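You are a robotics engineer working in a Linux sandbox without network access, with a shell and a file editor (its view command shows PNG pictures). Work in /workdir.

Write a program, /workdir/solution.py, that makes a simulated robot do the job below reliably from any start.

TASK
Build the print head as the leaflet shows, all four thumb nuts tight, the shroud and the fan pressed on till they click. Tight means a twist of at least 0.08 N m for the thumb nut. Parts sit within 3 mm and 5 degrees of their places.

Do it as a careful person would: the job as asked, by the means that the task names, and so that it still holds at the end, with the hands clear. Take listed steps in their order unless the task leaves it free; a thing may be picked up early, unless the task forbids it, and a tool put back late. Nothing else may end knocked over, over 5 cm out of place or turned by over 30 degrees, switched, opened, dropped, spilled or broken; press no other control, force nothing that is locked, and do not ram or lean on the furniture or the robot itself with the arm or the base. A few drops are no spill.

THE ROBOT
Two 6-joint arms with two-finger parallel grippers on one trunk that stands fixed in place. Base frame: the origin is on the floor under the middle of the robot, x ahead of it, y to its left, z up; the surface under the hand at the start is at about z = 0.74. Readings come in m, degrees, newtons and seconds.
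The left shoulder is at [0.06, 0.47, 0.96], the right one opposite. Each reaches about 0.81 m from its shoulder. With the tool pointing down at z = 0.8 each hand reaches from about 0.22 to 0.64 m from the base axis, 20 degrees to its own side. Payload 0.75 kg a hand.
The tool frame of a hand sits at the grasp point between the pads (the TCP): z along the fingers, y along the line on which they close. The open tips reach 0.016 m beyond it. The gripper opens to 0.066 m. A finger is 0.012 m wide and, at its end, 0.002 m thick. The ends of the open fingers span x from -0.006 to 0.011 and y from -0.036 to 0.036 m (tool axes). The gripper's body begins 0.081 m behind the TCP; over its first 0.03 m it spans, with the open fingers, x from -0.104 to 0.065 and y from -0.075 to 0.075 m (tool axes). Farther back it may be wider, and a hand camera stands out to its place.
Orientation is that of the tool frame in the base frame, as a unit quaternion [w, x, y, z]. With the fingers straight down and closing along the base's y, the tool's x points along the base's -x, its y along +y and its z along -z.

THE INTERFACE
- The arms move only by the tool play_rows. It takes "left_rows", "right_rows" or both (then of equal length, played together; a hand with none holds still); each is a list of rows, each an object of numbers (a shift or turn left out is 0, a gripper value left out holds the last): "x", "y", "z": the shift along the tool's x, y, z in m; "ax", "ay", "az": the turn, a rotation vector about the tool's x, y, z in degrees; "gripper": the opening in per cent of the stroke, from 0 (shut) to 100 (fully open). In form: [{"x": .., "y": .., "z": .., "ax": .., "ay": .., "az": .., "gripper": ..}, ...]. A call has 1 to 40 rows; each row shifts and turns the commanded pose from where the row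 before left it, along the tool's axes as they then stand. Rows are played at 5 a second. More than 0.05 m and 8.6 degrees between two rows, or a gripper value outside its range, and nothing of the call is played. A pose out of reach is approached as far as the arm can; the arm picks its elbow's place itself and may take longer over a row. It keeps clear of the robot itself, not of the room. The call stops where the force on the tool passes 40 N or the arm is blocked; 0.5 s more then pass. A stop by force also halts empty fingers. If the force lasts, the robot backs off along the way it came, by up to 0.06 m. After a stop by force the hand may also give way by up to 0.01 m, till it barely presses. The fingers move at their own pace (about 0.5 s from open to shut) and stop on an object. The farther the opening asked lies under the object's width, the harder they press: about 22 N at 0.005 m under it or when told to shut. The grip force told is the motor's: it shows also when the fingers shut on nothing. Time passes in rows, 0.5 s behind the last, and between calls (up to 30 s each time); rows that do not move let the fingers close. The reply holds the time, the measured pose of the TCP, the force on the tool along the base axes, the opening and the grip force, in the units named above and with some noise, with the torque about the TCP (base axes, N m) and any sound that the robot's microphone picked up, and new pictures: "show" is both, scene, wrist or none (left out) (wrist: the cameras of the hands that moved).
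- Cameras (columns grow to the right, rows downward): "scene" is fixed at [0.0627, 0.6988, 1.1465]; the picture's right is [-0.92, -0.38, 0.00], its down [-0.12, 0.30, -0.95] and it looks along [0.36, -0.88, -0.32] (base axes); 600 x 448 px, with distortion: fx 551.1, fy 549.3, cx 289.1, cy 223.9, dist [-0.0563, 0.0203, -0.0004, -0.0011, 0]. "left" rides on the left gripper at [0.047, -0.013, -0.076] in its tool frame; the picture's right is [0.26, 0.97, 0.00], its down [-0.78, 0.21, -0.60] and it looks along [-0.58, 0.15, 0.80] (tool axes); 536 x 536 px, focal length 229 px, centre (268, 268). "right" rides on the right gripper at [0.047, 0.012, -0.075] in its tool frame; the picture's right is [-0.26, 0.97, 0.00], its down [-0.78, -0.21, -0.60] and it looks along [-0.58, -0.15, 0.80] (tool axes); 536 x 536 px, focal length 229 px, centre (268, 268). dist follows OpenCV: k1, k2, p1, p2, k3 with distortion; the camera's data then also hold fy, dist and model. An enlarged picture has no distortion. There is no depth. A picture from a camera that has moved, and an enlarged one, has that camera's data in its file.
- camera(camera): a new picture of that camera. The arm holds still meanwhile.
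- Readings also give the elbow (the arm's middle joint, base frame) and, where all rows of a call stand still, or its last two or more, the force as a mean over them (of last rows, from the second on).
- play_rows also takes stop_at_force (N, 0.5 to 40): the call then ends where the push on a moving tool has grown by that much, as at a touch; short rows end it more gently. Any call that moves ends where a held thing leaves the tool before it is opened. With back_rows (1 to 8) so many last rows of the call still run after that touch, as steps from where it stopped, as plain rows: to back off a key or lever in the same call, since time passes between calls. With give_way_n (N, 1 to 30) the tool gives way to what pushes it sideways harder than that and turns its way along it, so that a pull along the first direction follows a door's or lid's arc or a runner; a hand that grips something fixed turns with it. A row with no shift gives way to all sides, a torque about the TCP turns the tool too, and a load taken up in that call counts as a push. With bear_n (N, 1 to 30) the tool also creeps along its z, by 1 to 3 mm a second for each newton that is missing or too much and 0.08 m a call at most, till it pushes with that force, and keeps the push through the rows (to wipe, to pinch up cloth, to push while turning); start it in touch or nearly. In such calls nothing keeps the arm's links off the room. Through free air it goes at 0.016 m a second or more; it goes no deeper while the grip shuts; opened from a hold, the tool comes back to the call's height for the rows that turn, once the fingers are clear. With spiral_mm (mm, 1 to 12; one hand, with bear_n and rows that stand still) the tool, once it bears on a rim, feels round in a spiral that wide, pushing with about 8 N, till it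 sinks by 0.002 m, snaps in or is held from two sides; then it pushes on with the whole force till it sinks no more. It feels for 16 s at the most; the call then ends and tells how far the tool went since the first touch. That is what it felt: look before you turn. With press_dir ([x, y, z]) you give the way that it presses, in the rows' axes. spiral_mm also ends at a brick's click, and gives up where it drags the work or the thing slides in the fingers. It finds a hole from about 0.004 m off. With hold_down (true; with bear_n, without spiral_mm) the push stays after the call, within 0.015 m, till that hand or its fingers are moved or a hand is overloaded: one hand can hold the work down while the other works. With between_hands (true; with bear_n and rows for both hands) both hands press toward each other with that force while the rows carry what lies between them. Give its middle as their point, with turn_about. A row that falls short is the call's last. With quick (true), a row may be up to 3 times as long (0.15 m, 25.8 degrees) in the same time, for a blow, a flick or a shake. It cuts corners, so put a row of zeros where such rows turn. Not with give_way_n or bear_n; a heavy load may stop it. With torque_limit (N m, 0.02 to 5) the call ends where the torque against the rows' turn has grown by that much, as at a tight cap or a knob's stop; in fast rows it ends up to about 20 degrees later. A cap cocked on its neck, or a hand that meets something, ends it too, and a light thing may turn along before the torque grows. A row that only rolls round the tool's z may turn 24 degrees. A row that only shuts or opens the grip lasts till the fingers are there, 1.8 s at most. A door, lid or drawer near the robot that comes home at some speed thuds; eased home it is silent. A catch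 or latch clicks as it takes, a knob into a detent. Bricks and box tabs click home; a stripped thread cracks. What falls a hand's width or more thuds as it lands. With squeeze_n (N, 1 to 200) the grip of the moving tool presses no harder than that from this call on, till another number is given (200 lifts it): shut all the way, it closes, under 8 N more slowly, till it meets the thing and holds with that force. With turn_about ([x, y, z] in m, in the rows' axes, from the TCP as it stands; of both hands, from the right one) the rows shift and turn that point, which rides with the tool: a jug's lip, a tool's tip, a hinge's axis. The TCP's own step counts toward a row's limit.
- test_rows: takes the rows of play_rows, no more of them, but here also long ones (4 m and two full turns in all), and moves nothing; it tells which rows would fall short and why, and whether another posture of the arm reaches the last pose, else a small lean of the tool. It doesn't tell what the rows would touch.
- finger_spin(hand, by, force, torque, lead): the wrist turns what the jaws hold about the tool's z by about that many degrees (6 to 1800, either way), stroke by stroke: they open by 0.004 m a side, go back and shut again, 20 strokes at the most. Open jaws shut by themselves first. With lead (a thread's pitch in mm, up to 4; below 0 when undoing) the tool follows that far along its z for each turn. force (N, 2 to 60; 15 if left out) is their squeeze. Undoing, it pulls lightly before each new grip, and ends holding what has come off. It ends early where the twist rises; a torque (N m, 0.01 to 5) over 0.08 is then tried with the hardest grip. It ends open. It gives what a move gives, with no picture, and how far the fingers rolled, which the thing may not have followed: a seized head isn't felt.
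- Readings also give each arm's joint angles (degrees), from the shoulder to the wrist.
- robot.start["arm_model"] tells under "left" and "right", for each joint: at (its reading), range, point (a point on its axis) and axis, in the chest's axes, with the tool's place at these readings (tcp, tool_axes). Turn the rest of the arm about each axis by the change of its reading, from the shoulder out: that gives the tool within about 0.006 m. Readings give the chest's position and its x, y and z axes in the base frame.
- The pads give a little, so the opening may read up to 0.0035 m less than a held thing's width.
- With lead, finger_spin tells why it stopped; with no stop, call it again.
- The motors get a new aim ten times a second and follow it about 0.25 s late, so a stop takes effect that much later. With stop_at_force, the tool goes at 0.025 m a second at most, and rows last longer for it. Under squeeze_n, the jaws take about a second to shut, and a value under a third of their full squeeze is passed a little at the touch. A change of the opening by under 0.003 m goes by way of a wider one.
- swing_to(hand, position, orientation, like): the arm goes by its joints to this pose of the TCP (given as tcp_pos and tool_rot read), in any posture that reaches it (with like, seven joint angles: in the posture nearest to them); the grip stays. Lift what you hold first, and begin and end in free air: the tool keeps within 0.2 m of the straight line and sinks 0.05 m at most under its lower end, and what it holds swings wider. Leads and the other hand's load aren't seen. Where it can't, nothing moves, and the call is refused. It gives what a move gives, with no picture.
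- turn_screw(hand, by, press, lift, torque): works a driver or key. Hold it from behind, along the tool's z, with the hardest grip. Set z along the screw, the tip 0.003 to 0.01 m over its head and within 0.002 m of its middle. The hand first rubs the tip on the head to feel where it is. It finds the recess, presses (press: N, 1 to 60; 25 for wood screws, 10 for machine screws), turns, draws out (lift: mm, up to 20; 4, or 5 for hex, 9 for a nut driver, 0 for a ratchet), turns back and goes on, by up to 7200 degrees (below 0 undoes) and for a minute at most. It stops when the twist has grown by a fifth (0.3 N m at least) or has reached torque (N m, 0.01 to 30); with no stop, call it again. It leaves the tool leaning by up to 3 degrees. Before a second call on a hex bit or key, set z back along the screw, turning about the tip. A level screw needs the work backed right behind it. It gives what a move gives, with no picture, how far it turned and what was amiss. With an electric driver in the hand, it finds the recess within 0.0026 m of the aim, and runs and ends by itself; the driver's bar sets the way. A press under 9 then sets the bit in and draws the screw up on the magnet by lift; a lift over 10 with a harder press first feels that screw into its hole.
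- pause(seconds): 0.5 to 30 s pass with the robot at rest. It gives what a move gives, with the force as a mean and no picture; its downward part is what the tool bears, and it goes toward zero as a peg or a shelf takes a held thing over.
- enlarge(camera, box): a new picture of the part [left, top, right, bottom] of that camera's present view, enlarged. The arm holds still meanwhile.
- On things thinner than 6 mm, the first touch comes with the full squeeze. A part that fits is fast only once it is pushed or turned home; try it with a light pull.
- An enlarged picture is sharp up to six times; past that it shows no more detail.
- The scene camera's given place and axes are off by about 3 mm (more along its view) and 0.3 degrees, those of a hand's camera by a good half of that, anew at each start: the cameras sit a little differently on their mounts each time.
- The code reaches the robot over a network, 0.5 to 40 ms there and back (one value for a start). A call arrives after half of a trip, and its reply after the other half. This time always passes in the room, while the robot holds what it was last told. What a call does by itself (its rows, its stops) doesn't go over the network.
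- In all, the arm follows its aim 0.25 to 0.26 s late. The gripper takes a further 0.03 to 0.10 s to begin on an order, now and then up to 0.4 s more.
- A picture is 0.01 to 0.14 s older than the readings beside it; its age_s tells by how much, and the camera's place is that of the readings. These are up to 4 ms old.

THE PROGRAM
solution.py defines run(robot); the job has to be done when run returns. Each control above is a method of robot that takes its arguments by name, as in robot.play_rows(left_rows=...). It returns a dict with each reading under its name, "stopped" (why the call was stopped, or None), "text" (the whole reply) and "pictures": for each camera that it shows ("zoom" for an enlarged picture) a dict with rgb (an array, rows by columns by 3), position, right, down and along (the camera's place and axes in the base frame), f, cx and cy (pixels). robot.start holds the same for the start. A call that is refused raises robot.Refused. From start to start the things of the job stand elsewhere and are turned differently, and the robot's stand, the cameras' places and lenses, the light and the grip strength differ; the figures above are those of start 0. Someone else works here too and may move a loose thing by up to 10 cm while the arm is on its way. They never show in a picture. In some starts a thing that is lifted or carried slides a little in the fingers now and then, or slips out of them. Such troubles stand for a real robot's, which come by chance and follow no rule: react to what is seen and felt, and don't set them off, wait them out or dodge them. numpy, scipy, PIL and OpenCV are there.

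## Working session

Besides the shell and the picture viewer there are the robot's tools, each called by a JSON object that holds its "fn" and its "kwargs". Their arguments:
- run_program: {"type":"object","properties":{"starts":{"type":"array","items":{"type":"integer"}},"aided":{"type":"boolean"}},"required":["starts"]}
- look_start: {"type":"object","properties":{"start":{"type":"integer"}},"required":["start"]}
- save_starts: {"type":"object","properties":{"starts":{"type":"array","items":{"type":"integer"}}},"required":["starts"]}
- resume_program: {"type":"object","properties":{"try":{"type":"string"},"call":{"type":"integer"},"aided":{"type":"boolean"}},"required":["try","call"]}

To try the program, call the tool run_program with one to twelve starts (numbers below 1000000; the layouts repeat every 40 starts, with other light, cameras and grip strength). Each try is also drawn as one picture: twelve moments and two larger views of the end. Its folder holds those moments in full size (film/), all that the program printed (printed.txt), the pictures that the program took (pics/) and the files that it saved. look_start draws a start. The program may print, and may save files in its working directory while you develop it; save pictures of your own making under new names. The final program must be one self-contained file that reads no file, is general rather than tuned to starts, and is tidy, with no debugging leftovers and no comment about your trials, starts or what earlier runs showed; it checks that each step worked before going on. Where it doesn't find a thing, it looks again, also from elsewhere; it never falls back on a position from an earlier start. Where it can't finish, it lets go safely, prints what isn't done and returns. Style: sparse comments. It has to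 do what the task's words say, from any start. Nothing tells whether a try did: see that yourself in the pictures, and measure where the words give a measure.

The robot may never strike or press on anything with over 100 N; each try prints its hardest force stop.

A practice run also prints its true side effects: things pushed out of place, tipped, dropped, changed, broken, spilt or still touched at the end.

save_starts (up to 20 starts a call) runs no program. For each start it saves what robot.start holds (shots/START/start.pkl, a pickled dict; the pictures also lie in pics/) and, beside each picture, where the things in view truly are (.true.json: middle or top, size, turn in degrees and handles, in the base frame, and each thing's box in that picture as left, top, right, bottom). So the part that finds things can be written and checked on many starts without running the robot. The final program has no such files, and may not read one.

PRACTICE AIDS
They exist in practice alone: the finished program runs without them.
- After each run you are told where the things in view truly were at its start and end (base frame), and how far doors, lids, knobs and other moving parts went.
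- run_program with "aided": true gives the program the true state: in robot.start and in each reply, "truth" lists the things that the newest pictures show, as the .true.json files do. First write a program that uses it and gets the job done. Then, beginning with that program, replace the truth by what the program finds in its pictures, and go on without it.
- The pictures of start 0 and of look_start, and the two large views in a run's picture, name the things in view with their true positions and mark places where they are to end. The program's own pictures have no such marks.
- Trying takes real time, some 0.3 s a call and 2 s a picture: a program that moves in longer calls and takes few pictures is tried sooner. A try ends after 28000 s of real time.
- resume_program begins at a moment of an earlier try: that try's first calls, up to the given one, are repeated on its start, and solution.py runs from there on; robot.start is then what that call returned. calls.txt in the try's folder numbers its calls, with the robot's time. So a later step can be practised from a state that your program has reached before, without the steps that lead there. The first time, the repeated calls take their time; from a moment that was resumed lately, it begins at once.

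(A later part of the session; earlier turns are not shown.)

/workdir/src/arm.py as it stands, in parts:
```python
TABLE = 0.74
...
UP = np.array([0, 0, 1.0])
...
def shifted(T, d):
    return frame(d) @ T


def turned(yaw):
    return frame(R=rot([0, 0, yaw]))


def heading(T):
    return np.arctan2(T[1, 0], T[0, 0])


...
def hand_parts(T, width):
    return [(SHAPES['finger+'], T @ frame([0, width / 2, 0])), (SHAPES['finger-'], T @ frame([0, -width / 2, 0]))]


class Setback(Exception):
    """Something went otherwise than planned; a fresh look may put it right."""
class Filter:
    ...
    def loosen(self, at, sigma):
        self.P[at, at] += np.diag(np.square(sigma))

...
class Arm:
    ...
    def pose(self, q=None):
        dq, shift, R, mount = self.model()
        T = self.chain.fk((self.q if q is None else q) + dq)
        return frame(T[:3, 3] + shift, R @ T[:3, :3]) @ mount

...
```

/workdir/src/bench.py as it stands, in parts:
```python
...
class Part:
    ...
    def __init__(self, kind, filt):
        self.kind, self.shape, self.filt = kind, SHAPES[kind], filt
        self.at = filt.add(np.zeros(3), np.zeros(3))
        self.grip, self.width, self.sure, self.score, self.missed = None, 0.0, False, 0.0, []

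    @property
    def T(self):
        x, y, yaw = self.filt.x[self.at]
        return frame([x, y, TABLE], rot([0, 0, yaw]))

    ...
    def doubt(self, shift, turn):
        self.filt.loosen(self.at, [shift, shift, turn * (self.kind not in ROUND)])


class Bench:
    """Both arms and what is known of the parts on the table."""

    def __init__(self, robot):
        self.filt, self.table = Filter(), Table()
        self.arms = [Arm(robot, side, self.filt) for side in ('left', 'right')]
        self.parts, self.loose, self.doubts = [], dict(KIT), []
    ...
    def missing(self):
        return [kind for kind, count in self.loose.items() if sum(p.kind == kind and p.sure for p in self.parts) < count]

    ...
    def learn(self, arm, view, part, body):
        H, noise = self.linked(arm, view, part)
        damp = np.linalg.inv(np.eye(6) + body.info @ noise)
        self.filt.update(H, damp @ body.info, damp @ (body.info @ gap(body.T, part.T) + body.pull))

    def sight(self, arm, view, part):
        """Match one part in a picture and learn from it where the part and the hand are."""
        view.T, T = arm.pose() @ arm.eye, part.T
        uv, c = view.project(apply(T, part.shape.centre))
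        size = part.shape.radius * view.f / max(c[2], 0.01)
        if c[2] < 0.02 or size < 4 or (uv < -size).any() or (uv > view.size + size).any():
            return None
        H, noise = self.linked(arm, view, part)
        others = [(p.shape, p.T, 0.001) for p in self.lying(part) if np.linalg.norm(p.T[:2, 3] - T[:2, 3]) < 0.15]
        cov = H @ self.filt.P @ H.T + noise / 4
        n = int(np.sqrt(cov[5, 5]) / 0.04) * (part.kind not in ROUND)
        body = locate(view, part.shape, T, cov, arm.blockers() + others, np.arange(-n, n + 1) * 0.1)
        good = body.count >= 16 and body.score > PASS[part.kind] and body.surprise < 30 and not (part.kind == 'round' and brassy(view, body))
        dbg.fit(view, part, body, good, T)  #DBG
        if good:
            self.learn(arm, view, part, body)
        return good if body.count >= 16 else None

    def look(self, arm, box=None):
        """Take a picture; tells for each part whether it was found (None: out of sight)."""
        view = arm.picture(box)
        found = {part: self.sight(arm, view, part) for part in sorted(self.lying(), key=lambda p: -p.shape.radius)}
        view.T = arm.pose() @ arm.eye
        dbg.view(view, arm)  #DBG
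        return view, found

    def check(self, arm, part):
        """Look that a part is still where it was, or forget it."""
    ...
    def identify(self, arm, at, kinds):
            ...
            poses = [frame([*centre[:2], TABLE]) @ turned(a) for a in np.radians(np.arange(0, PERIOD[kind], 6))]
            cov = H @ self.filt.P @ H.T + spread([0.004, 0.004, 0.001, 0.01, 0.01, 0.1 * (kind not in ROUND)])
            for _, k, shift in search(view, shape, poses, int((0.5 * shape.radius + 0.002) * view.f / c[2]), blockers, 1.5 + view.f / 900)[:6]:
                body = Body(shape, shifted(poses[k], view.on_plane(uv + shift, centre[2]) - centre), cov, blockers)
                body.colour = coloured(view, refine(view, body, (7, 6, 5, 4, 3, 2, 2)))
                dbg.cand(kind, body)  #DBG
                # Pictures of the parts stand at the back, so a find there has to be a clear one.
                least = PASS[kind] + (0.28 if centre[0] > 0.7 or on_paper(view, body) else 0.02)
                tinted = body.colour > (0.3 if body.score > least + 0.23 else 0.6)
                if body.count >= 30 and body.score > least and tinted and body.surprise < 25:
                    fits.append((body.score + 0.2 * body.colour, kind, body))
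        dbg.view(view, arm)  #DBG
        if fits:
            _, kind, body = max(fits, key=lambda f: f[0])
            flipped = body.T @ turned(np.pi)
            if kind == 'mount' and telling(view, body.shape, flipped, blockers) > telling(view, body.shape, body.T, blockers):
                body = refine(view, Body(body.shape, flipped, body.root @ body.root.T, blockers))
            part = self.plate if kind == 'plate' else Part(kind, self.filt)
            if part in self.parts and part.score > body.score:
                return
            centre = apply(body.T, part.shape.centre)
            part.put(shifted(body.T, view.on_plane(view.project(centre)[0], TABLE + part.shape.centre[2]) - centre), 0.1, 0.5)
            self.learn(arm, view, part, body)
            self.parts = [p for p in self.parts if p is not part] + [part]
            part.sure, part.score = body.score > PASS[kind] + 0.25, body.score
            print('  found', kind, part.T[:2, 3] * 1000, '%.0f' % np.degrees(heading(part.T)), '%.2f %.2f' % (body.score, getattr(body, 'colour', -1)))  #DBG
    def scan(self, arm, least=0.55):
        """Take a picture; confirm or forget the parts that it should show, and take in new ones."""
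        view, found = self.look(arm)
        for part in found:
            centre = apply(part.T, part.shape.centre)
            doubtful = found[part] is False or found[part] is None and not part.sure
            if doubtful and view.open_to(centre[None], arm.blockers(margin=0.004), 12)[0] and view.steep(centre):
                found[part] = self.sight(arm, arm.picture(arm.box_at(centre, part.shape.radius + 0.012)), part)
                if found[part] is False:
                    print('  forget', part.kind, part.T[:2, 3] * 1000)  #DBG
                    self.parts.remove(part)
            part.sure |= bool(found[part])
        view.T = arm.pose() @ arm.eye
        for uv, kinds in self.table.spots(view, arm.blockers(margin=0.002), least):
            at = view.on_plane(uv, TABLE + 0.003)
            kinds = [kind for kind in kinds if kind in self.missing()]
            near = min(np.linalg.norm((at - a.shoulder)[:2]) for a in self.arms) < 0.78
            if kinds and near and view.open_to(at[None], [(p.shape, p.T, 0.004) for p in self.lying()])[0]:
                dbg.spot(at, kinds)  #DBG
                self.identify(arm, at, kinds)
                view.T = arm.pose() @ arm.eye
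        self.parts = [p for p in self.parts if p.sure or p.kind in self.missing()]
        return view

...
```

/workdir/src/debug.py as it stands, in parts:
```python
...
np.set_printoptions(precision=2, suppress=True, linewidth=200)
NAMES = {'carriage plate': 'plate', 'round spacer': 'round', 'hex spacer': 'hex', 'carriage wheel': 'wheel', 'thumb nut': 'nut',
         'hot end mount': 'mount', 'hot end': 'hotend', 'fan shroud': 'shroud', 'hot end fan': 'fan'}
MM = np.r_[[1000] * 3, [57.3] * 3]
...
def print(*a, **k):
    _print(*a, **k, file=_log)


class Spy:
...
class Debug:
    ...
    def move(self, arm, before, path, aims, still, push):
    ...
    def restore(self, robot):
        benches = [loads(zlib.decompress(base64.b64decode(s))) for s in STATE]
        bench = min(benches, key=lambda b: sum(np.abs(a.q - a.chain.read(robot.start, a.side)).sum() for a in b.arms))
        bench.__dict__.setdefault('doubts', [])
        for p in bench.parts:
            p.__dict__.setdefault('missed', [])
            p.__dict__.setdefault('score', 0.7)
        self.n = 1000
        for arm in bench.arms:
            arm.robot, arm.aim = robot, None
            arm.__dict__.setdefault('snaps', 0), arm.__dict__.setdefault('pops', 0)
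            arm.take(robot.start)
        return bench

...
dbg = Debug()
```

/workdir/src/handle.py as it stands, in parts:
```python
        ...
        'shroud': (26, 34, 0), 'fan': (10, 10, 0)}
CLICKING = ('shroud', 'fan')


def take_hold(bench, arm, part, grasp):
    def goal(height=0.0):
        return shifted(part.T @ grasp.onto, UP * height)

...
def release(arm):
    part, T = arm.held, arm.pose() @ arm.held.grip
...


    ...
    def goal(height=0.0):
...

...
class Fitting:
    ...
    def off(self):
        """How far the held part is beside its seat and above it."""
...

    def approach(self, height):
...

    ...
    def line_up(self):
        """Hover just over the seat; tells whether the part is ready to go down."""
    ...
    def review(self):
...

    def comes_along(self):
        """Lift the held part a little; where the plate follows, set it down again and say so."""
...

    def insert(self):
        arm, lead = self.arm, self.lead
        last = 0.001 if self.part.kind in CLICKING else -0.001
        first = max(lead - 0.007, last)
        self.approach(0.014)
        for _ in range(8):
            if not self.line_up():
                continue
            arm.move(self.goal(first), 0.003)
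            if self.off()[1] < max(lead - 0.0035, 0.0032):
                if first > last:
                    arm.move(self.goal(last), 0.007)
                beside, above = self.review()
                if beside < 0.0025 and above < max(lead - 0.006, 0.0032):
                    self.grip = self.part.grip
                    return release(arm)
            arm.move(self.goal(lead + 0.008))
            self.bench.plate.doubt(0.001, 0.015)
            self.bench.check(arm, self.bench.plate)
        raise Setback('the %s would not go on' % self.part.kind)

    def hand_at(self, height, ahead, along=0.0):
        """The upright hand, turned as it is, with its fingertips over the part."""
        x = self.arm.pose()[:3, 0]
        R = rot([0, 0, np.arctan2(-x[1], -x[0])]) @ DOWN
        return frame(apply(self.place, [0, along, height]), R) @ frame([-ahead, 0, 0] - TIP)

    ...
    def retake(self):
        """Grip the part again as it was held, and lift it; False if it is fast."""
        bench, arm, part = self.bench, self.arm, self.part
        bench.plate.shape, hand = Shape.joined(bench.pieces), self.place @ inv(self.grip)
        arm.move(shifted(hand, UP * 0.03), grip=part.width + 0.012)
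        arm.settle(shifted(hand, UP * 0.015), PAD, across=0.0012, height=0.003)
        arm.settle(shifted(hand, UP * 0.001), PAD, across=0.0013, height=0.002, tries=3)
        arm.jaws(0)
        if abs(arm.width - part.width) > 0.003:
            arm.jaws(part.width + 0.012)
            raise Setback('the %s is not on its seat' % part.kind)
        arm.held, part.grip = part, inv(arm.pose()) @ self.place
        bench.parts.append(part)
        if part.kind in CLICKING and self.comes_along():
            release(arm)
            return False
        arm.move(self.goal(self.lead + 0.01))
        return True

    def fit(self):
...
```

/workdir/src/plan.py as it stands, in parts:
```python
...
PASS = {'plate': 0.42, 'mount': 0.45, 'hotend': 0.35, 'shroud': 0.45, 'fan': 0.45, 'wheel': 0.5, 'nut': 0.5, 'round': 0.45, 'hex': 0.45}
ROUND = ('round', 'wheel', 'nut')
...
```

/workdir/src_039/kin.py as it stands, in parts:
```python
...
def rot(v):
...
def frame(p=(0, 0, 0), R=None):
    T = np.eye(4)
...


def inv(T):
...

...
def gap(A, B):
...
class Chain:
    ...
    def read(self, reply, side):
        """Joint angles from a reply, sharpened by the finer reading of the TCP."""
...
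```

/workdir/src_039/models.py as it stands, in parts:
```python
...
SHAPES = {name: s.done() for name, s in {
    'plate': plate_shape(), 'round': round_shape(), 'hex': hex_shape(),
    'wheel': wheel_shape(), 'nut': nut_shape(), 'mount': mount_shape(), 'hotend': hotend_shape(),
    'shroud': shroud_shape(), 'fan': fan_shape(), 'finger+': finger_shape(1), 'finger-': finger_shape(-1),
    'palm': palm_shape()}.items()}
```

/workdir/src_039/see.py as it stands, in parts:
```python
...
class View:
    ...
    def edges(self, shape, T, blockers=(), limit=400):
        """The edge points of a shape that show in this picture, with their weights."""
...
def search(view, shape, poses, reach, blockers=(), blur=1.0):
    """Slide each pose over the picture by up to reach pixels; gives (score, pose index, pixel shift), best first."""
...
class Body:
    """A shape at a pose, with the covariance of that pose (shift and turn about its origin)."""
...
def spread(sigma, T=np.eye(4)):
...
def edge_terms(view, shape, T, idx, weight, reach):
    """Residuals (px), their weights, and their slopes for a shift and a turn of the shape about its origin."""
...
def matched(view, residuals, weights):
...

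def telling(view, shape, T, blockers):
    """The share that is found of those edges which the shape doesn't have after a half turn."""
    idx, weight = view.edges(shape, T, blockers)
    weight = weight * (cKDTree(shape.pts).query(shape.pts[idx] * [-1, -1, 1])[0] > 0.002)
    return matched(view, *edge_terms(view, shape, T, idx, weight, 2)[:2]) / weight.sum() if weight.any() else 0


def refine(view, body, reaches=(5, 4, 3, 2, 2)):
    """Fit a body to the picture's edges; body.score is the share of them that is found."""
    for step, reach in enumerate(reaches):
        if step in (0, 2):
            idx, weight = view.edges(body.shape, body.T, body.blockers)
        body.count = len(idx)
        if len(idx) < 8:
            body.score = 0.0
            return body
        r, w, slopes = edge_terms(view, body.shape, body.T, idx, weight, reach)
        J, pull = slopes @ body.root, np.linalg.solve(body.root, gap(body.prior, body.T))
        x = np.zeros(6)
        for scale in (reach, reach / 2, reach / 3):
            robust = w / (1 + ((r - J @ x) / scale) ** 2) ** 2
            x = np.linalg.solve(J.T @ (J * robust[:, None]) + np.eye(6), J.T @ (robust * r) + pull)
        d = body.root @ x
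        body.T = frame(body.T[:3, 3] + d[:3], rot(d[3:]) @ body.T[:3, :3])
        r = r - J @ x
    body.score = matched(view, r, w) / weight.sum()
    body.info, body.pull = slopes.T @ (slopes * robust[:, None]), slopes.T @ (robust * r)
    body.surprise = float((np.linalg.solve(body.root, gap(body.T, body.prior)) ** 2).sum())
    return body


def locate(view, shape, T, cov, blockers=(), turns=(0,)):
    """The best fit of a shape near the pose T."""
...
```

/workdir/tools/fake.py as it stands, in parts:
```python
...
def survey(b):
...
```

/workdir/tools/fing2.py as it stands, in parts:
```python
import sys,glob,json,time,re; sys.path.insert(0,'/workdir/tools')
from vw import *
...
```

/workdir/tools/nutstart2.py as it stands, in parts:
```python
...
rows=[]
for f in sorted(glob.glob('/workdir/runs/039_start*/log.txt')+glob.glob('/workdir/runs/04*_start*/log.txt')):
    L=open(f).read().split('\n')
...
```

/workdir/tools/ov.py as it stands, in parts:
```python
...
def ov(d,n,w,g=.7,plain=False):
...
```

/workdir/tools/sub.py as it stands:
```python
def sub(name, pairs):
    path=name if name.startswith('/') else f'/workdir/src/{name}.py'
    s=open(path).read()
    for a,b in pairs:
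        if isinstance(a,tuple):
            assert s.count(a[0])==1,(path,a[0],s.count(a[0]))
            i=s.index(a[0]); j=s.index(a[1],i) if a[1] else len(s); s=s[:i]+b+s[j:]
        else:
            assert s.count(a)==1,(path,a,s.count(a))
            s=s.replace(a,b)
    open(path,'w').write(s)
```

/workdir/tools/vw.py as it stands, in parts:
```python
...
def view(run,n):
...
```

View /workdir/runs/040_start96/film.png

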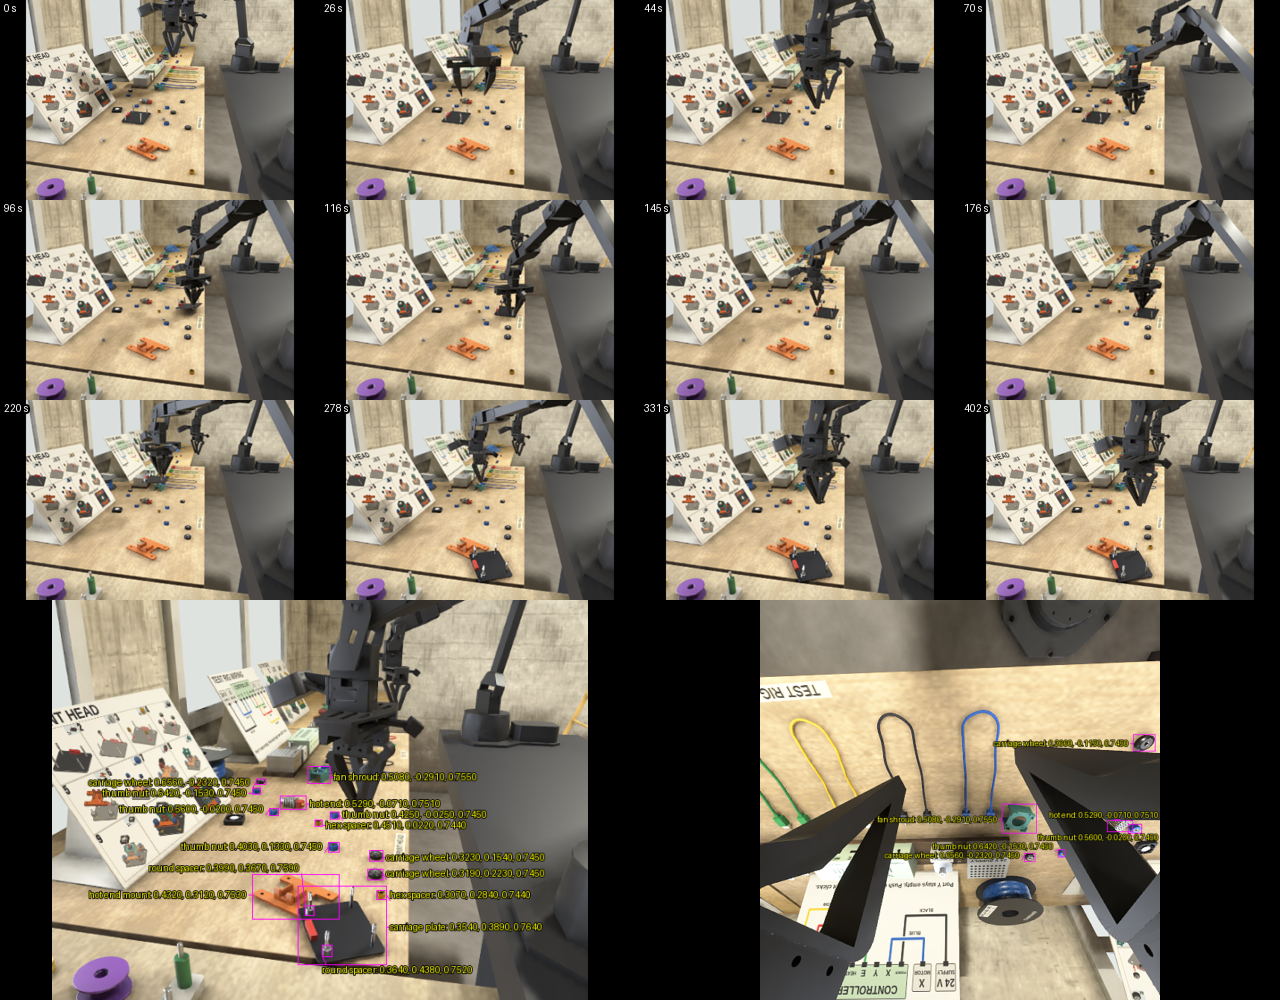

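```bash
cd /workdir; python3 tools/ov.py 040_start96 3 480 109 111 112 112p 113 115; cp view/ov.png view/a.png;  python3 tools/ov.py 040_start80 2 480 33 33p; cp view/ov.png view/b.png; python3 tools/ov.py 040_start82 2 480 2 2p; python3 -c "
import cv2,numpy as np
cv2.imwrite('view/b.png',np.hstack([cv2.imread('view/b.png'),cv2.imread('view/ov.png')]))"; grep -n HEARD runs/040_start96/log.txt
```

```text
(no output)
```

View /workdir/view/a.png

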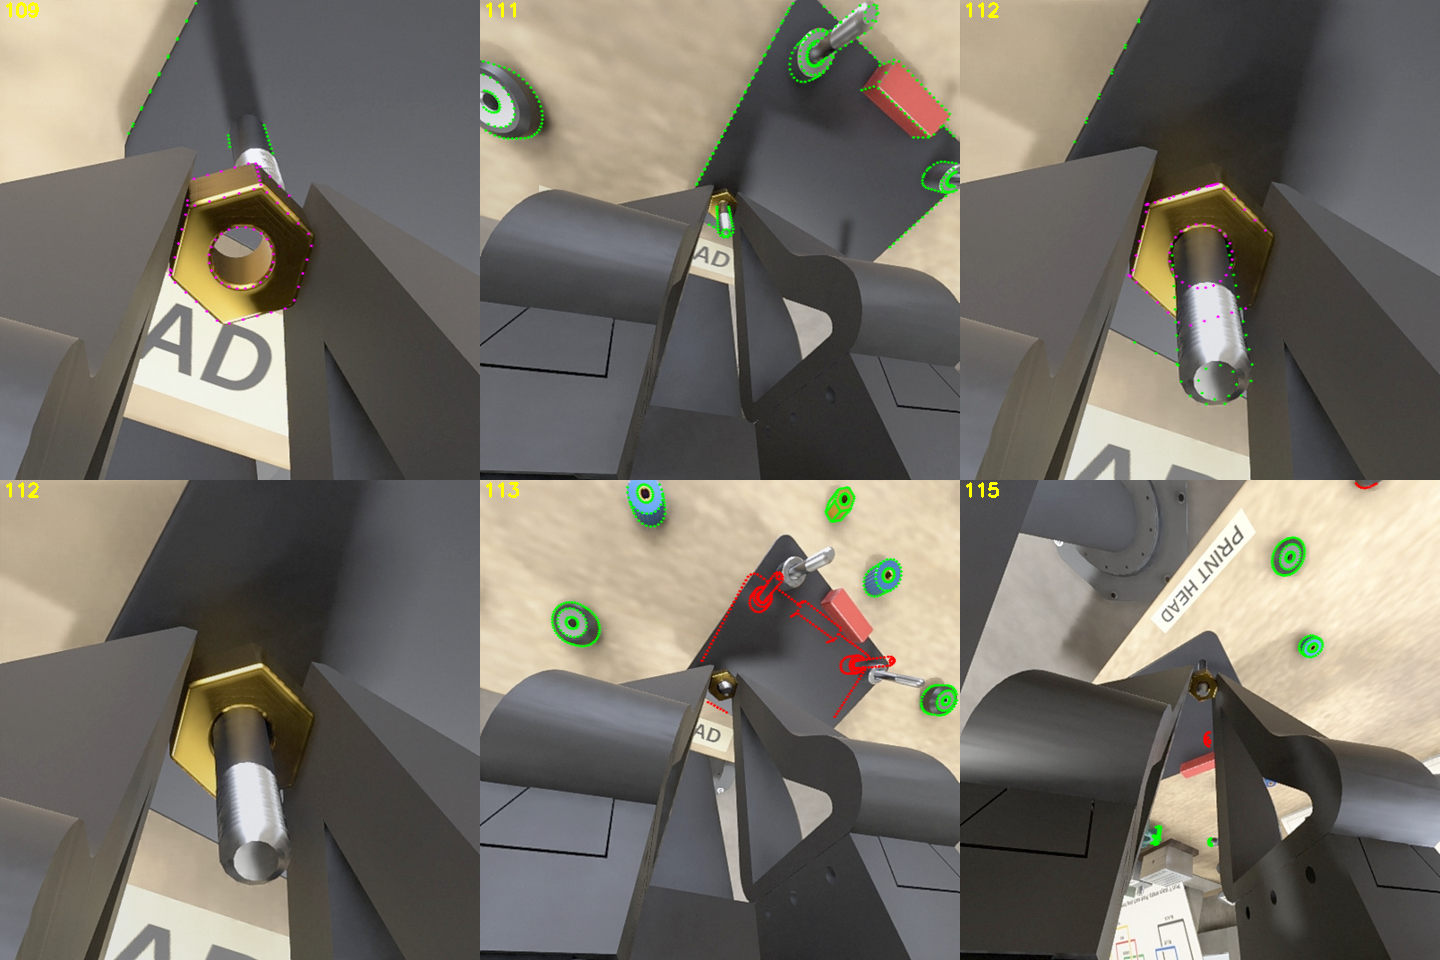

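View /workdir/view/b.png

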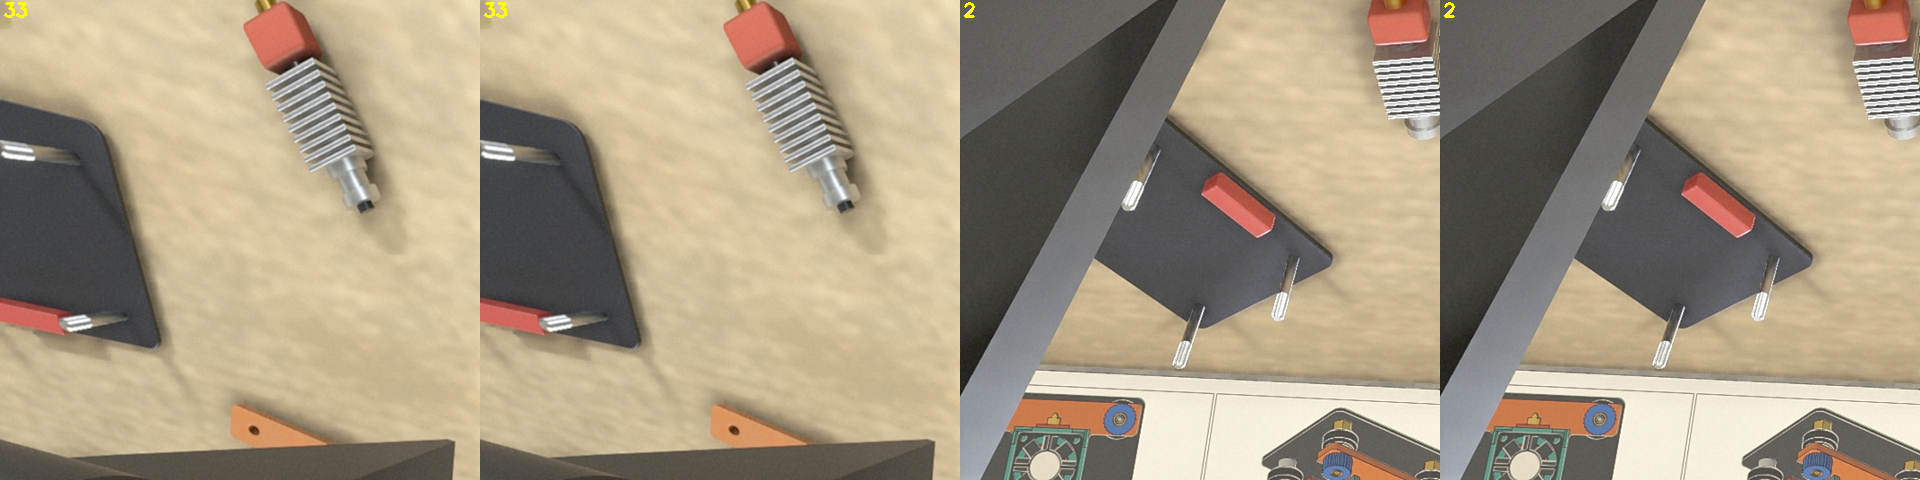

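```bash
cd /workdir; cat > tools/offs.py <<'EOF'
import glob,re,pickle,numpy as np,collections
np.set_printoptions(precision=2,suppress=True,linewidth=200)
rows=collections.defaultdict(list)
for f in sorted(glob.glob('/workdir/runs/03[5-9]_start*/log.txt')+glob.glob('/workdir/runs/04*_start*/log.txt')):
    L=open(f).read().split('\n'); kind=None
    for i,l in enumerate(L):
        if l.startswith('== pick'): kind=l.split()[2]
        if l.startswith('    off') and L[i-1].startswith('   pic') and kind!='nut':
            v=np.array([float(x) for x in re.findall(r'-?\d+\.?\d*',l)])
            rows[kind].append((np.hypot(*v[:2]),v[2],np.hypot(*v[3:5]),f.split('/')[-2],i,L[i+2].strip()[:40]))
for k,r in rows.items():
    a=np.array([x[:3] for x in r]); print(k,len(a),np.percentile(a,[50,90,99],axis=0).T.round(1).tolist())
    for x in sorted(r,key=lambda x:-x[0])[:5]: print('    ',np.round(x[:3],1),*x[3:])
EOF
python3 tools/offs.py; cat > tools/facing.py <<'EOF'
import sys,glob,json,time,re; sys.path.insert(0,'/workdir/tools')
from vw import *
np.set_printoptions(precision=2,suppress=True,linewidth=200)
def tell(view, shape, T, blockers):
    idx, weight = view.edges(shape, T, blockers)
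    weight = weight * (cKDTree(shape.pts).query(shape.pts[idx] * [-1, -1, 1])[0] > 0.002)
    return (matched(view, *edge_terms(view, shape, T, idx, weight, 2)[:2]), weight.sum()) if weight.any() else (0,0)
out=[]
for d in sorted(glob.glob('/workdir/runs/040_start*')+glob.glob('/workdir/runs/039_start*')):
    run=d.split('/')[-1]; L=open(d+'/log.txt').read().split('\n'); end=[i for i,l in enumerate(L) if l.startswith('==')]
    L=L[:end[0] if end else None]
    for kind,name in (('plate','carriage plate'),('mount','hot end mount')):
        res=[]
        for l in L:
            if l.startswith('   pic') and re.search(r'[ ;]'+kind+r' 0\.[4-9]',l):
                v,m=view(run,int(l.split()[1])); t=[t for t in m['truth'] if t['name']==name]
                if not t: continue
                t=t[0]; T=frame([*t['centre'][:2],TABLE])@turned(np.radians(t['yaw'])); H=m['T']@inv(m['eye'])
                bl=[(s,F,.001) for s,F in hand_parts(H,m['width'])]
                b=locate(v,SHAPES[kind],T,spread([.012,.012,.006,.04,.04,.05]),bl,(-.1,-.05,0,.05,.1))
                if b.score<.55 or b.count<30: continue
                b=refine(v,Body(b.shape,b.T,spread([.002]*3+[.02]*3),bl))
                (a,wa),(c,wc)=(tell(v,b.shape,b.T@turned(x),bl) for x in (0,np.pi))
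                res.append('%.0f/%.0f:%.0f/%.0f'%(a,wa,c,wc)); out.append((kind,a,wa,c,wc))
        print(run,kind,*res)
pickle.dump(out,open('/workdir/view/facing.pkl','wb'))
EOF
time python3 tools/facing.py
```

```text
round 118 [[0.3, 0.4, 0.6], [0.8, 1.6, 2.5], [0.3, 0.6, 0.8]]
     [0.7 1.4 0.4] 038_start98 148 rests 0.75/88 c1.00 above 0.9 [ 0.43  0.
     [0.6 1.6 0.5] 038_start24 224 rests 0.69/87 c1.00 above 0.8 [ 0.2  -0.
     [0.5 1.7 0.4] 036_start45 247 rests 0.73/88 c1.00 above 0.7 [-0.2   0.
     [0.5 2.2 0.3] 036_start46 308 rests 0.79/86 c1.00 above 1.1 [ 0.26 -0.
     [0.5 0.7 0.4] 038_start20 438 rests 0.66/88 c1.00 above 0.8 [ 0.08  0.
hex 112 [[0.7, 1.3, 1.9], [-0.0, 1.3, 2.9], [0.5, 1.2, 2.3]]
     [ 3.6 -2.1 17.6] 040_start96 292 pic 114 (call 216, 205 s) !plate 0.10/36
     [2.  0.5 0.7] 039_start95 1272 rests 0.76/68 c1.00 above -0.3 [ 0.14  0
     [ 1.8 -1.2  0.4] 037_start57 401 rests 0.71/83 c1.00 above 0.1 [ 0.22  0.
     [1.8 0.8 0.6] 037_start48 467 rests 0.71/68 c1.00 above -0.4 [ 0.15 -0
     [1.7 1.  2.2] 037_start8 275 rests 0.64/82 c1.00 above 0.5 [ 0.26 -0.
wheel 218 [[0.3, 0.5, 0.7], [0.2, 1.3, 3.2], [0.2, 0.5, 0.7]]
     [ 0.7 -0.4  0.4] 036_start8 410 rests 0.83/94 c1.00 above -0.1 [-0.1  -0
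     [0.7 0.2 0.2] 039_start90 595 rests 0.75/90 c1.00 above -0.0 [ 0.1   0
     [0.7 0.3 0.3] 037_start52 467 rests 0.78/92 c1.00 above 0.0 [ 0.05  0.
     [0.7 2.2 0.1] 040_start92 531 rests 0.84/92 c1.00 above 0.2 [-0.12 -0.
     [ 0.6 -0.   0.1] 039_start85 444 rests 0.74/96 c0.94 above 0.1 [ 0.02 -0.
mount 53 [[0.4, 0.5, 0.6], [0.5, 0.8, 1.7], [0.2, 0.4, 0.5]]
     [0.7 0.5 0.3] 038_start83 394 rests 0.77/379 c1.00 above 1.5 [ 0.45 -0
     [0.6 0.6 0.1] 036_start46 662 rests 0.76/371 c1.00 above 0.5 [-0.35  0
     [0.6 0.4 0.1] 038_start23 611 rests 0.82/386 c1.00 above 0.9 [-0.41  0
     [0.6 0.4 0.1] 040_start93 439 rests 0.78/377 c1.00 above 0.8 [-0.27 -0
     [0.6 0.7 0.2] 040_start82 724 rests 0.77/381 c1.00 above 0.8 [ 0.4  -0
hotend 71 [[0.6, 1.5, 3.8], [1.3, 6.6, 7.6], [0.7, 4.5, 13.6]]
     [ 5.8  2.6 17.2] 038_start20 1052 grip 0.55/168 s1 [14.25  0.08 29.16] mov
     [ 2.9  2.2 12.1] 040_start93 745 grip 0.54/194 s0 [ 6.35  0.3  28.9 ] mov
     [2.7 5.  4.4] 036_start42 986 grip 0.49/209 s0 [ 2.82 -0.19 29.93] mov
     [2.  3.2 9.5] 037_start48 1012 settle [ 0.56  0.45 -1.6   0.13  0.12  0
     [ 1.8 -0.3  1.1] 036_start46 963 settle [ 1.15 -1.28  0.46 -0.18 -0.01  0
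shroud 50 [[0.5, 0.9, 1.1], [1.5, 2.9, 5.5], [0.3, 0.6, 4.6]]
     [1.1 1.2 0.4] 038_start23 940 settle [-0.36 -1.14 -0.8  -0.19  0.16 -0
     [1.  4.8 3.9] 040_start99 937 grip 0.70/212 s1 [ 9.71 -0.38 31.81] mov
     [1.  5.3 3.6] 040_start99 912 grip 0.73/212 s0 [ 5.93 -0.1  33.01] mov
     [1.  2.4 0.7] 039_start90 976 settle [ 0.65  1.55  2.43  0.33 -0.16 -0
     [0.9 2.3 5.3] 039_start64 830 settle [ 0.36  1.   -0.14  0.09 -0.07 -0
fan 47 [[0.3, 0.5, 0.7], [1.2, 2.2, 2.7], [0.2, 0.5, 0.5]]
     [0.9 2.5 0.3] 037_start41 866 settle [-0.25  1.03  1.89  0.12  0.02  0
     [0.6 0.7 0.1] 038_start23 970 settle [ 2.29  1.27 -3.8   0.18 -0.07  0
     [0.6 1.1 0.1] 039_start85 927 settle [ 0.44 -0.46 -0.31 -0.06 -0.2  -0
     [0.6 2.8 0.3] 039_start89 980 HEARD 956 snap
     [0.5 1.6 0.2] 036_start46 1050 HEARD 975 snap
039_start63 plate 25/38:1/24 11/14:0/42 31/42:1/35 0/0:16/40 40/43:1/42 30/39:2/27
039_start63 mount 21/27:2/29 0/0:0/0 21/32:1/31 0/0:0/0 12/24:3/26 0/1:1/12
039_start64 plate 38/42:1/43 30/42:0/29 0/0:4/43 0/0:1/25 26/43:0/0 25/36:12/34
039_start64 mount 16/21:1/25 14/23:3/26 15/24:4/27 0/0:0/0 2/4:0/0
039_start65 plate 33/35:0/12 29/42:0/40 33/43:0/0 36/43:1/42 13/25:0/0 5/7:0/0 17/34:8/39
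039_start65 mount 21/26:3/23 17/29:3/26 15/25:2/27 0/0:0/0 0/0:0/3 3/6:7/34
039_start67 plate 38/43:0/22 0/0:13/43 37/43:0/0 34/43:4/40 20/26:0/30 19/25:0/0 0/0:1/42
039_start67 mount 23/31:0/14 18/28:1/28 21/35:0/3 17/28:1/31 17/27:6/25
039_start68 plate 31/43:9/39 0/0:0/25 0/0:0/28 21/25:1/42 0/0:0/15
039_start68 mount 17/29:1/29 8/12:1/25 17/27:2/34 13/22:2/27
039_start85 plate 0/0:0/0 35/42:1/42 31/43:0/0 14/24:1/40 22/30:0/0 27/43:2/42 29/43:0/0 26/33:2/42
039_start85 mount 19/27:1/27 15/29:0/30 9/21:0/12 0/0:0/2 14/34:1/19 17/24:3/20
039_start86 plate 21/42:3/43 27/39:2/42 0/0:12/43 29/39:1/43 30/38:2/40
039_start86 mount 21/28:2/27 13/28:1/28 16/30:2/29 1/1:2/30 12/26:1/29
039_start87 plate 0/0:1/42 37/42:0/39 0/0:0/0 34/42:2/16 27/42:2/43
039_start87 mount 24/26:4/23 22/25:2/22 16/25:2/27 1/1:1/20 14/27:2/30
039_start89 plate 8/9:1/42 12/13:1/38 40/43:1/42 5/8:1/42 30/36:0/0 0/0:3/43 31/42:0/24 35/43:0/0
039_start89 mount 23/26:2/27 19/24:3/24 26/31:1/27 25/34:0/2 11/32:0/1
039_start90 plate 35/43:12/43 35/43:0/42 26/40:0/42 32/43:0/0 35/40:0/38
039_start90 mount 20/27:2/24 15/34:0/2 17/33:2/32 17/31:1/29 13/25:1/28
039_start94 plate 9/10:4/43 30/39:0/0 32/43:15/43 25/39:4/41 22/30:0/0 10/13:4/22 25/37:0/0
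039_start94 mount 23/33:1/20 16/28:1/29 19/28:1/28 12/25:0/26
039_start95 plate 37/43:11/43 17/24:1/42 27/43:6/43 29/43:13/43 29/43:5/39 29/43:14/43 37/42:0/42 0/0:14/32 5/7:0/0 23/41:1/39 29/42:0/0 24/31:0/0 12/19:0/0 28/43:12/43 36/43:4/39 35/43:1/42 25/43:0/0 33/38:0/2 29/35:0/0 20/37:1/39 33/40:1/38 28/43:13/43 42/43:1/42 32/39:10/36 0/0:0/0 18/23:0/0 15/33:1/38
039_start95 mount 21/24:3/27 16/30:1/29 2/2:2/36 16/30:2/30 0/0:0/0 16/30:2/30 3/4:2/34 14/28:2/27 12/27:2/28 1/2:3/30 5/5:0/0 0/0:1/35 13/29:0/2 14/26:2/29 0/0:0/0 13/27:2/28 10/25:5/27 17/28:1/28 0/0:1/9 14/23:2/26 0/1:1/20 13/26:2/25 13/30:2/30 0/0:0/0 4/9:0/1 15/25:1/29 0/0:0/2 15/27:1/27 19/24:2/27 20/31:1/31 13/25:4/26 12/26:1/28
040_start106 plate 39/43:1/20 31/39:1/43 5/10:0/0 28/43:13/43 0/0:0/0 31/41:1/39
040_start106 mount 24/28:2/25 14/26:2/23 14/26:2/27 17/25:1/32 13/27:3/25
040_start80 plate 21/30:0/1 9/11:0/0 17/35:8/39 31/43:0/22 23/43:1/41 25/43:0/0 35/43:2/42 30/42:0/39 27/43:2/42 37/43:0/0 29/43:0/0 37/43:0/42
040_start80 mount 22/26:4/22 0/0:0/0 10/25:2/26 22/28:2/25 0/0:0/0 0/0:0/0 9/18:0/1 0/0:0/0 14/27:3/26 8/24:4/28 2/2:3/34 15/27:3/24 14/25:2/24
040_start81 plate 35/40:12/40 0/0:2/39 37/43:2/43 0/0:0/11 24/42:4/43 0/0:2/27 22/41:0/0
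040_start81 mount 23/27:3/23 11/31:2/31 15/27:1/27 0/0:0/0 4/6:1/22 10/25:2/26
040_start82 plate 0/0:0/0 32/38:15/40 33/42:14/43 0/0:8/36 0/0:0/0 33/38:1/42 0/0:6/37
040_start82 mount 20/30:2/28 0/0:0/0 15/29:1/28 20/34:0/2 14/27:1/28
040_start84 plate 24/38:8/39 28/39:5/41 36/43:13/43 29/39:0/0
040_start84 mount 10/26:2/27 13/26:2/28 14/24:1/19 16/29:4/24
040_start88 plate 32/43:6/36 26/42:1/18 13/17:0/0 37/42:0/0 0/0:0/0
040_start88 mount 18/25:1/24 17/28:1/27 18/29:1/29 18/35:1/35 16/27:3/25
040_start91 plate 33/42:9/43 31/42:14/43 31/42:7/35 24/33:18/39 33/43:0/25 0/0:15/43 35/41:7/38
040_start91 mount 24/28:1/28 13/27:1/27 14/28:1/28 21/35:0/1 14/30:3/28 0/3:0/3
040_start92 plate 32/42:0/0 3/3:0/3 31/38:18/43 22/28:0/0 34/41:1/39 33/43:14/43
040_start92 mount 20/25:2/22 21/25:1/24 15/26:2/27 3/3:0/0 6/10:3/15
040_start93 plate 8/14:2/42 0/0:1/42 33/43:16/43 9/14:3/13 27/42:5/43 0/0:1/33 27/42:0/20
040_start93 mount 21/26:2/17 14/26:6/28 17/27:5/26 16/28:2/26 10/23:1/25
040_start96 plate 40/43:0/41 0/0:0/18 34/42:1/39 35/40:0/38 0/0:0/0 3/5:0/0 0/0:0/42
040_start96 mount 17/24:1/27 15/25:0/4 17/28:0/27 16/25:1/21
040_start97 plate 0/0:1/42 15/22:0/0 33/39:4/38 0/0:1/9 22/39:2/42 33/43:7/43
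040_start97 mount 22/25:2/23 0/0:1/22 15/30:2/28 23/33:1/21 11/23:4/34
040_start99 plate 37/43:1/40 38/40:1/38 34/43:9/43 31/42:14/43
040_start99 mount 18/26:2/26 13/28:2/27 5/8:1/35 15/30:3/30
real	0m32.968s
user	0m29.546s
sys	0m0.787s
```

```bash
cd /workdir; cat > /tmp/p2.py <<'EOF'
import sys; sys.path.insert(0,'/workdir/tools')
from sub import sub
sub('see',[(("def telling(view, shape, T, blockers):","def refine("),
'''def facing(view, body):
    """How much the edges that a half turn would change speak for the way round that a body is fitted."""
    shape, votes = body.shape, []
    odd = cKDTree(shape.pts).query(shape.pts * [-1, -1, 1])[0] > 0.002
    for T in body.T, body.T @ frame(R=rot([0, 0, np.pi])):
        idx, weight = view.edges(shape, T, body.blockers)
        weight = weight * odd[idx]
        votes.append(matched(view, *edge_terms(view, shape, T, idx, weight, 2)[:2]) - 0.36 * weight.sum() if weight.any() else 0)
    return votes[0] - votes[1]


''')])
sub('bench',[
("SWAY = ","# These look much the same after a half turn.\nHANDED = ('plate', 'mount')\nSWAY = "),
("        self.grip, self.width, self.sure, self.score, self.missed = None, 0.0, False, 0.0, []\n",
 "        self.grip, self.width, self.missed = None, 0.0, []\n        self.sure, self.score, self.facing = False, 0.0, 0.0\n"),
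("        self.filt.loosen(self.at, [shift, shift, turn * (self.kind not in ROUND)])\n",
'''        self.filt.loosen(self.at, [shift, shift, turn * (self.kind not in ROUND)])

    def confirm(self, seen):
        """A part is sure once it was clearly seen, and also which way round it lies."""
        if self.facing < 0:
            self.filt.x[self.at] += [0, 0, np.pi]
            self.facing *= -1
        self.sure = (self.sure or bool(seen)) and (self.kind not in HANDED or self.facing > 18)
'''),
("body.info @ gap(body.T, part.T) + body.pull))\n","body.info @ gap(body.T, part.T) + body.pull))\n        if part.kind in HANDED and part.facing < 100:\n            part.facing += facing(view, body)\n            print('     facing', part.kind, round(part.facing))  #DBG\n"),
("                tinted = body.colour > (0.3 if body.score > least + 0.23 else 0.6)\n",
 "                tinted = body.colour > (0.3 if kind in ('plate', 'wheel', 'fan') and body.score > least + 0.23 else 0.6)\n"),
(("            flipped = body.T @ turned(np.pi)","            part = self.plate if kind"),""),
("            self.learn(arm, view, part, body)\n            self.parts = [p for p in self.parts if p is not part] + [part]\n            part.sure, part.score = body.score > PASS[kind] + 0.25, body.score\n",
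 "            part.sure, part.score, part.facing = False, body.score, 0.0\n            self.learn(arm, view, part, body)\n            part.confirm(body.score > PASS[kind] + 0.25)\n            self.parts = [p for p in self.parts if p is not part] + [part]\n"),
("            part.sure |= bool(found[part])\n","            part.confirm(found[part])\n"),
])
sub('handle',[
("CLICKING = ('shroud', 'fan')\n","CLICKING = ('shroud', 'fan')\nRINGS = ('round', 'hex', 'wheel')\n"),
(("    def insert(self):","    def hand_at("),
'''    def withdraw(self):
        """Draw the held part off the work. If it binds and the plate hangs from it, lower both again and give False."""
        bench, arm, rest = self.bench, self.arm, self.arm.pose()
        deep = self.off()[1] < self.lead - 0.012
        arm.move(self.goal(self.lead + 0.009), 0.008)
        bench.plate.doubt(0.001, 0.015)
        if deep and bench.look(arm)[1][bench.plate] is False:
            print('    HOOKED')  #DBG
            arm.move(rest, 0.005)
            bench.plate.doubt(0.005, 0.1)
            return False
        bench.check(arm, bench.plate)
        return True

    def lower(self):
        """Take the part down from over its seat; tells whether it got there."""
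        arm, lead = self.arm, self.lead
        last = 0.001 if self.part.kind in CLICKING else -0.001
        first = max(lead - 0.007, last)
        arm.move(self.goal(first), 0.003)
        if self.off()[1] > max(lead - 0.0035, 0.0032):
            return False
        if first > last:
            arm.move(self.goal(last), 0.007)
        beside, above = self.review()
        # A ring that is this low is either on its post or well beside it.
        return beside < (0.0055 if self.part.kind in RINGS else 0.0025) and above < max(lead - 0.006, 0.0032)

    def insert(self):
        self.approach(0.014)
        for _ in range(8):
            if self.line_up() and (self.lower() or not self.withdraw()):
                self.grip = self.part.grip
                return release(self.arm)
        raise Setback('the %s would not go on' % self.part.kind)

'''),
("""        if part.kind in CLICKING and self.comes_along():
            release(arm)
            return False
        arm.move(self.goal(self.lead + 0.01))
        return True
""","""        if part.kind in CLICKING and self.comes_along() or not self.withdraw():
            release(arm)
            return False
        return True
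""")])
sub('debug',[("            p.__dict__.setdefault('score', 0.7)\n","            p.__dict__.setdefault('score', 0.7), p.__dict__.setdefault('facing', 100)\n")])
EOF
python3 /tmp/p2.py; grep -n telling src/{see,bench,handle,job,find,plan}.py; python3 tools/build.py dev
cat > tools/band.py <<'EOF'
import glob,pickle,numpy as np
np.set_printoptions(precision=2,suppress=True,linewidth=200)
def load(f):
    out=[]
    with open(f,'rb') as h:
        while True:
            try: out.append(pickle.load(h))
            except EOFError: return out
for f in sorted(glob.glob('/workdir/runs/040_start*/moves.bin')):
    M=load(f)
    for side in ('left','right'):
        rows=[]
        for j in (0,1,2,4):
            for s in (-1,1):
                e=[]
                for m in M:
                    if m['side']!=side or not m['still'] or 'settle' not in m['names']: continue
                    P=np.vstack([m['q0'],m['path']]); d=P[-1,j]-P[-2,j]
                    if d*s>np.radians(.1): e.append(np.degrees(m['q1'][j]-P[-1,j])*s)
                rows.append('%5.2f±%.2f'%(np.median(e),np.std(e)) if len(e)>4 else '    -     ')
        print(f.split('/')[-2],side[0],*rows)
EOF
python3 tools/band.py
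```

```text
2323 lines
040_start106 l -0.12±0.23     -          -       0.17±0.28     -       0.12±0.49 -0.01±0.34 -0.06±0.16
040_start106 r  0.01±0.11  0.04±0.14  0.18±0.21  0.09±0.22 -0.02±0.18 -0.10±0.27 -0.06±0.22 -0.12±0.19
040_start80 l -0.01±0.10 -0.03±0.09  0.19±0.12  0.05±0.19  0.04±0.17 -0.05±0.19 -0.06±0.24 -0.10±0.25
040_start80 r     -          -          -       0.28±0.26     -      -0.08±0.24 -0.18±0.29     -     
040_start81 l     -          -          -       0.04±0.21     -       0.00±0.34  0.10±0.33     -     
040_start81 r -0.00±0.09 -0.02±0.12  0.12±0.21  0.07±0.27 -0.03±0.38 -0.01±0.27 -0.05±0.27 -0.02±0.30
040_start82 l     -          -          -          -          -          -          -          -     
040_start82 r -0.10±0.13 -0.09±0.12     -      -0.07±0.20 -0.10±0.29  0.00±0.23 -0.06±0.23 -0.09±0.24
040_start84 l -0.01±0.07 -0.01±0.10  0.14±0.15  0.11±0.17 -0.02±0.15 -0.04±0.19 -0.03±0.25 -0.03±0.22
040_start84 r     -          -          -       0.02±0.26     -      -0.02±0.27 -0.03±0.28 -0.22±0.21
040_start88 l -0.04±0.09  0.05±0.13 -0.07±0.25  0.19±0.30  0.14±0.29 -0.07±0.42 -0.02±0.27  0.09±0.30
040_start88 r  0.02±0.10 -0.00±0.10  0.09±0.31 -0.04±0.29 -0.14±0.47 -0.01±0.45  0.05±0.33 -0.14±0.35
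040_start91 l     -          -          -       0.38±0.46     -       0.03±0.41 -0.25±0.38     -     
040_start91 r -0.06±0.11 -0.09±0.09  0.03±0.18 -0.05±0.22 -0.02±0.18 -0.03±0.26 -0.05±0.25 -0.09±0.23
040_start92 l -0.06±0.12  0.04±0.09 -0.06±0.24  0.02±0.28 -0.08±0.37 -0.04±0.38  0.03±0.34 -0.10±0.30
040_start92 r  0.03±0.16 -0.05±0.08  0.01±0.30  0.05±0.27 -0.00±0.47 -0.19±0.46 -0.09±0.29  0.01±0.30
040_start93 l  0.01±0.08  0.01±0.10 -0.11±0.30  0.02±0.22  0.01±0.26 -0.06±0.29 -0.03±0.22 -0.06±0.31
040_start93 r -0.00±0.05 -0.00±0.11  0.11±0.19 -0.05±0.19  0.03±0.24  0.02±0.37  0.02±0.27  0.02±0.29
040_start96 l     -       0.03±0.09  0.04±0.24  0.00±0.27  0.12±0.34 -0.05±0.27 -0.07±0.29  0.00±0.29
040_start96 r     -          -          -          -          -          -          -          -     
040_start97 l     -      -0.13±0.10  0.04±0.21 -0.01±0.25  0.11±0.46  0.11±0.34 -0.03±0.29 -0.09±0.30
040_start97 r -0.10±0.09  0.01±0.06 -0.09±0.14 -0.12±0.28 -0.22±0.37  0.04±0.39 -0.07±0.32  0.01±0.30
040_start99 l -0.08±0.08 -0.01±0.10 -0.13±0.05 -0.09±0.21  0.04±0.20  0.04±0.23 -0.05±0.22 -0.15±0.18
040_start99 r     -          -          -       0.20±0.15     -      -0.16±0.30 -0.01±0.25     -     
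```

```bash
cd /workdir; python3 - <<'EOF'
import sys; sys.path.insert(0,'/workdir/tools')
from sub import sub
sub('handle',[("""        deep = self.off()[1] < self.lead - 0.012
        arm.move(self.goal(self.lead + 0.009), 0.008)
""","""        depth = self.lead - self.off()[1]
        arm.move(shifted(rest, UP * (max(depth, 0) + 0.009)), 0.008)
"""),("        if deep and bench.look","        if depth > 0.012 and bench.look")])
EOF
cat > src/t11.py <<'EOF'


def run(robot):
    robot = dbg.robot = Spy(robot)
    bench = Bench(robot)
    survey(bench)
    things = {}
    for p in bench.parts:
        print('PART', p.kind, p.sure, (p.T[:2, 3] * 1000).round(), round(np.degrees(heading(p.T))), round(p.facing))
    print('MISSING', bench.missing())
EOF
python3 tools/build.py dev;  timeout 200 python3 tools/fake.py 3 | tail -2; python3 tools/build.py t11
```

```text
2323 lines
3 22 [('nut', 10), ('shroud', -10)] 1 1 ['END clock 826 calls 621 real 32']
2333 lines
```

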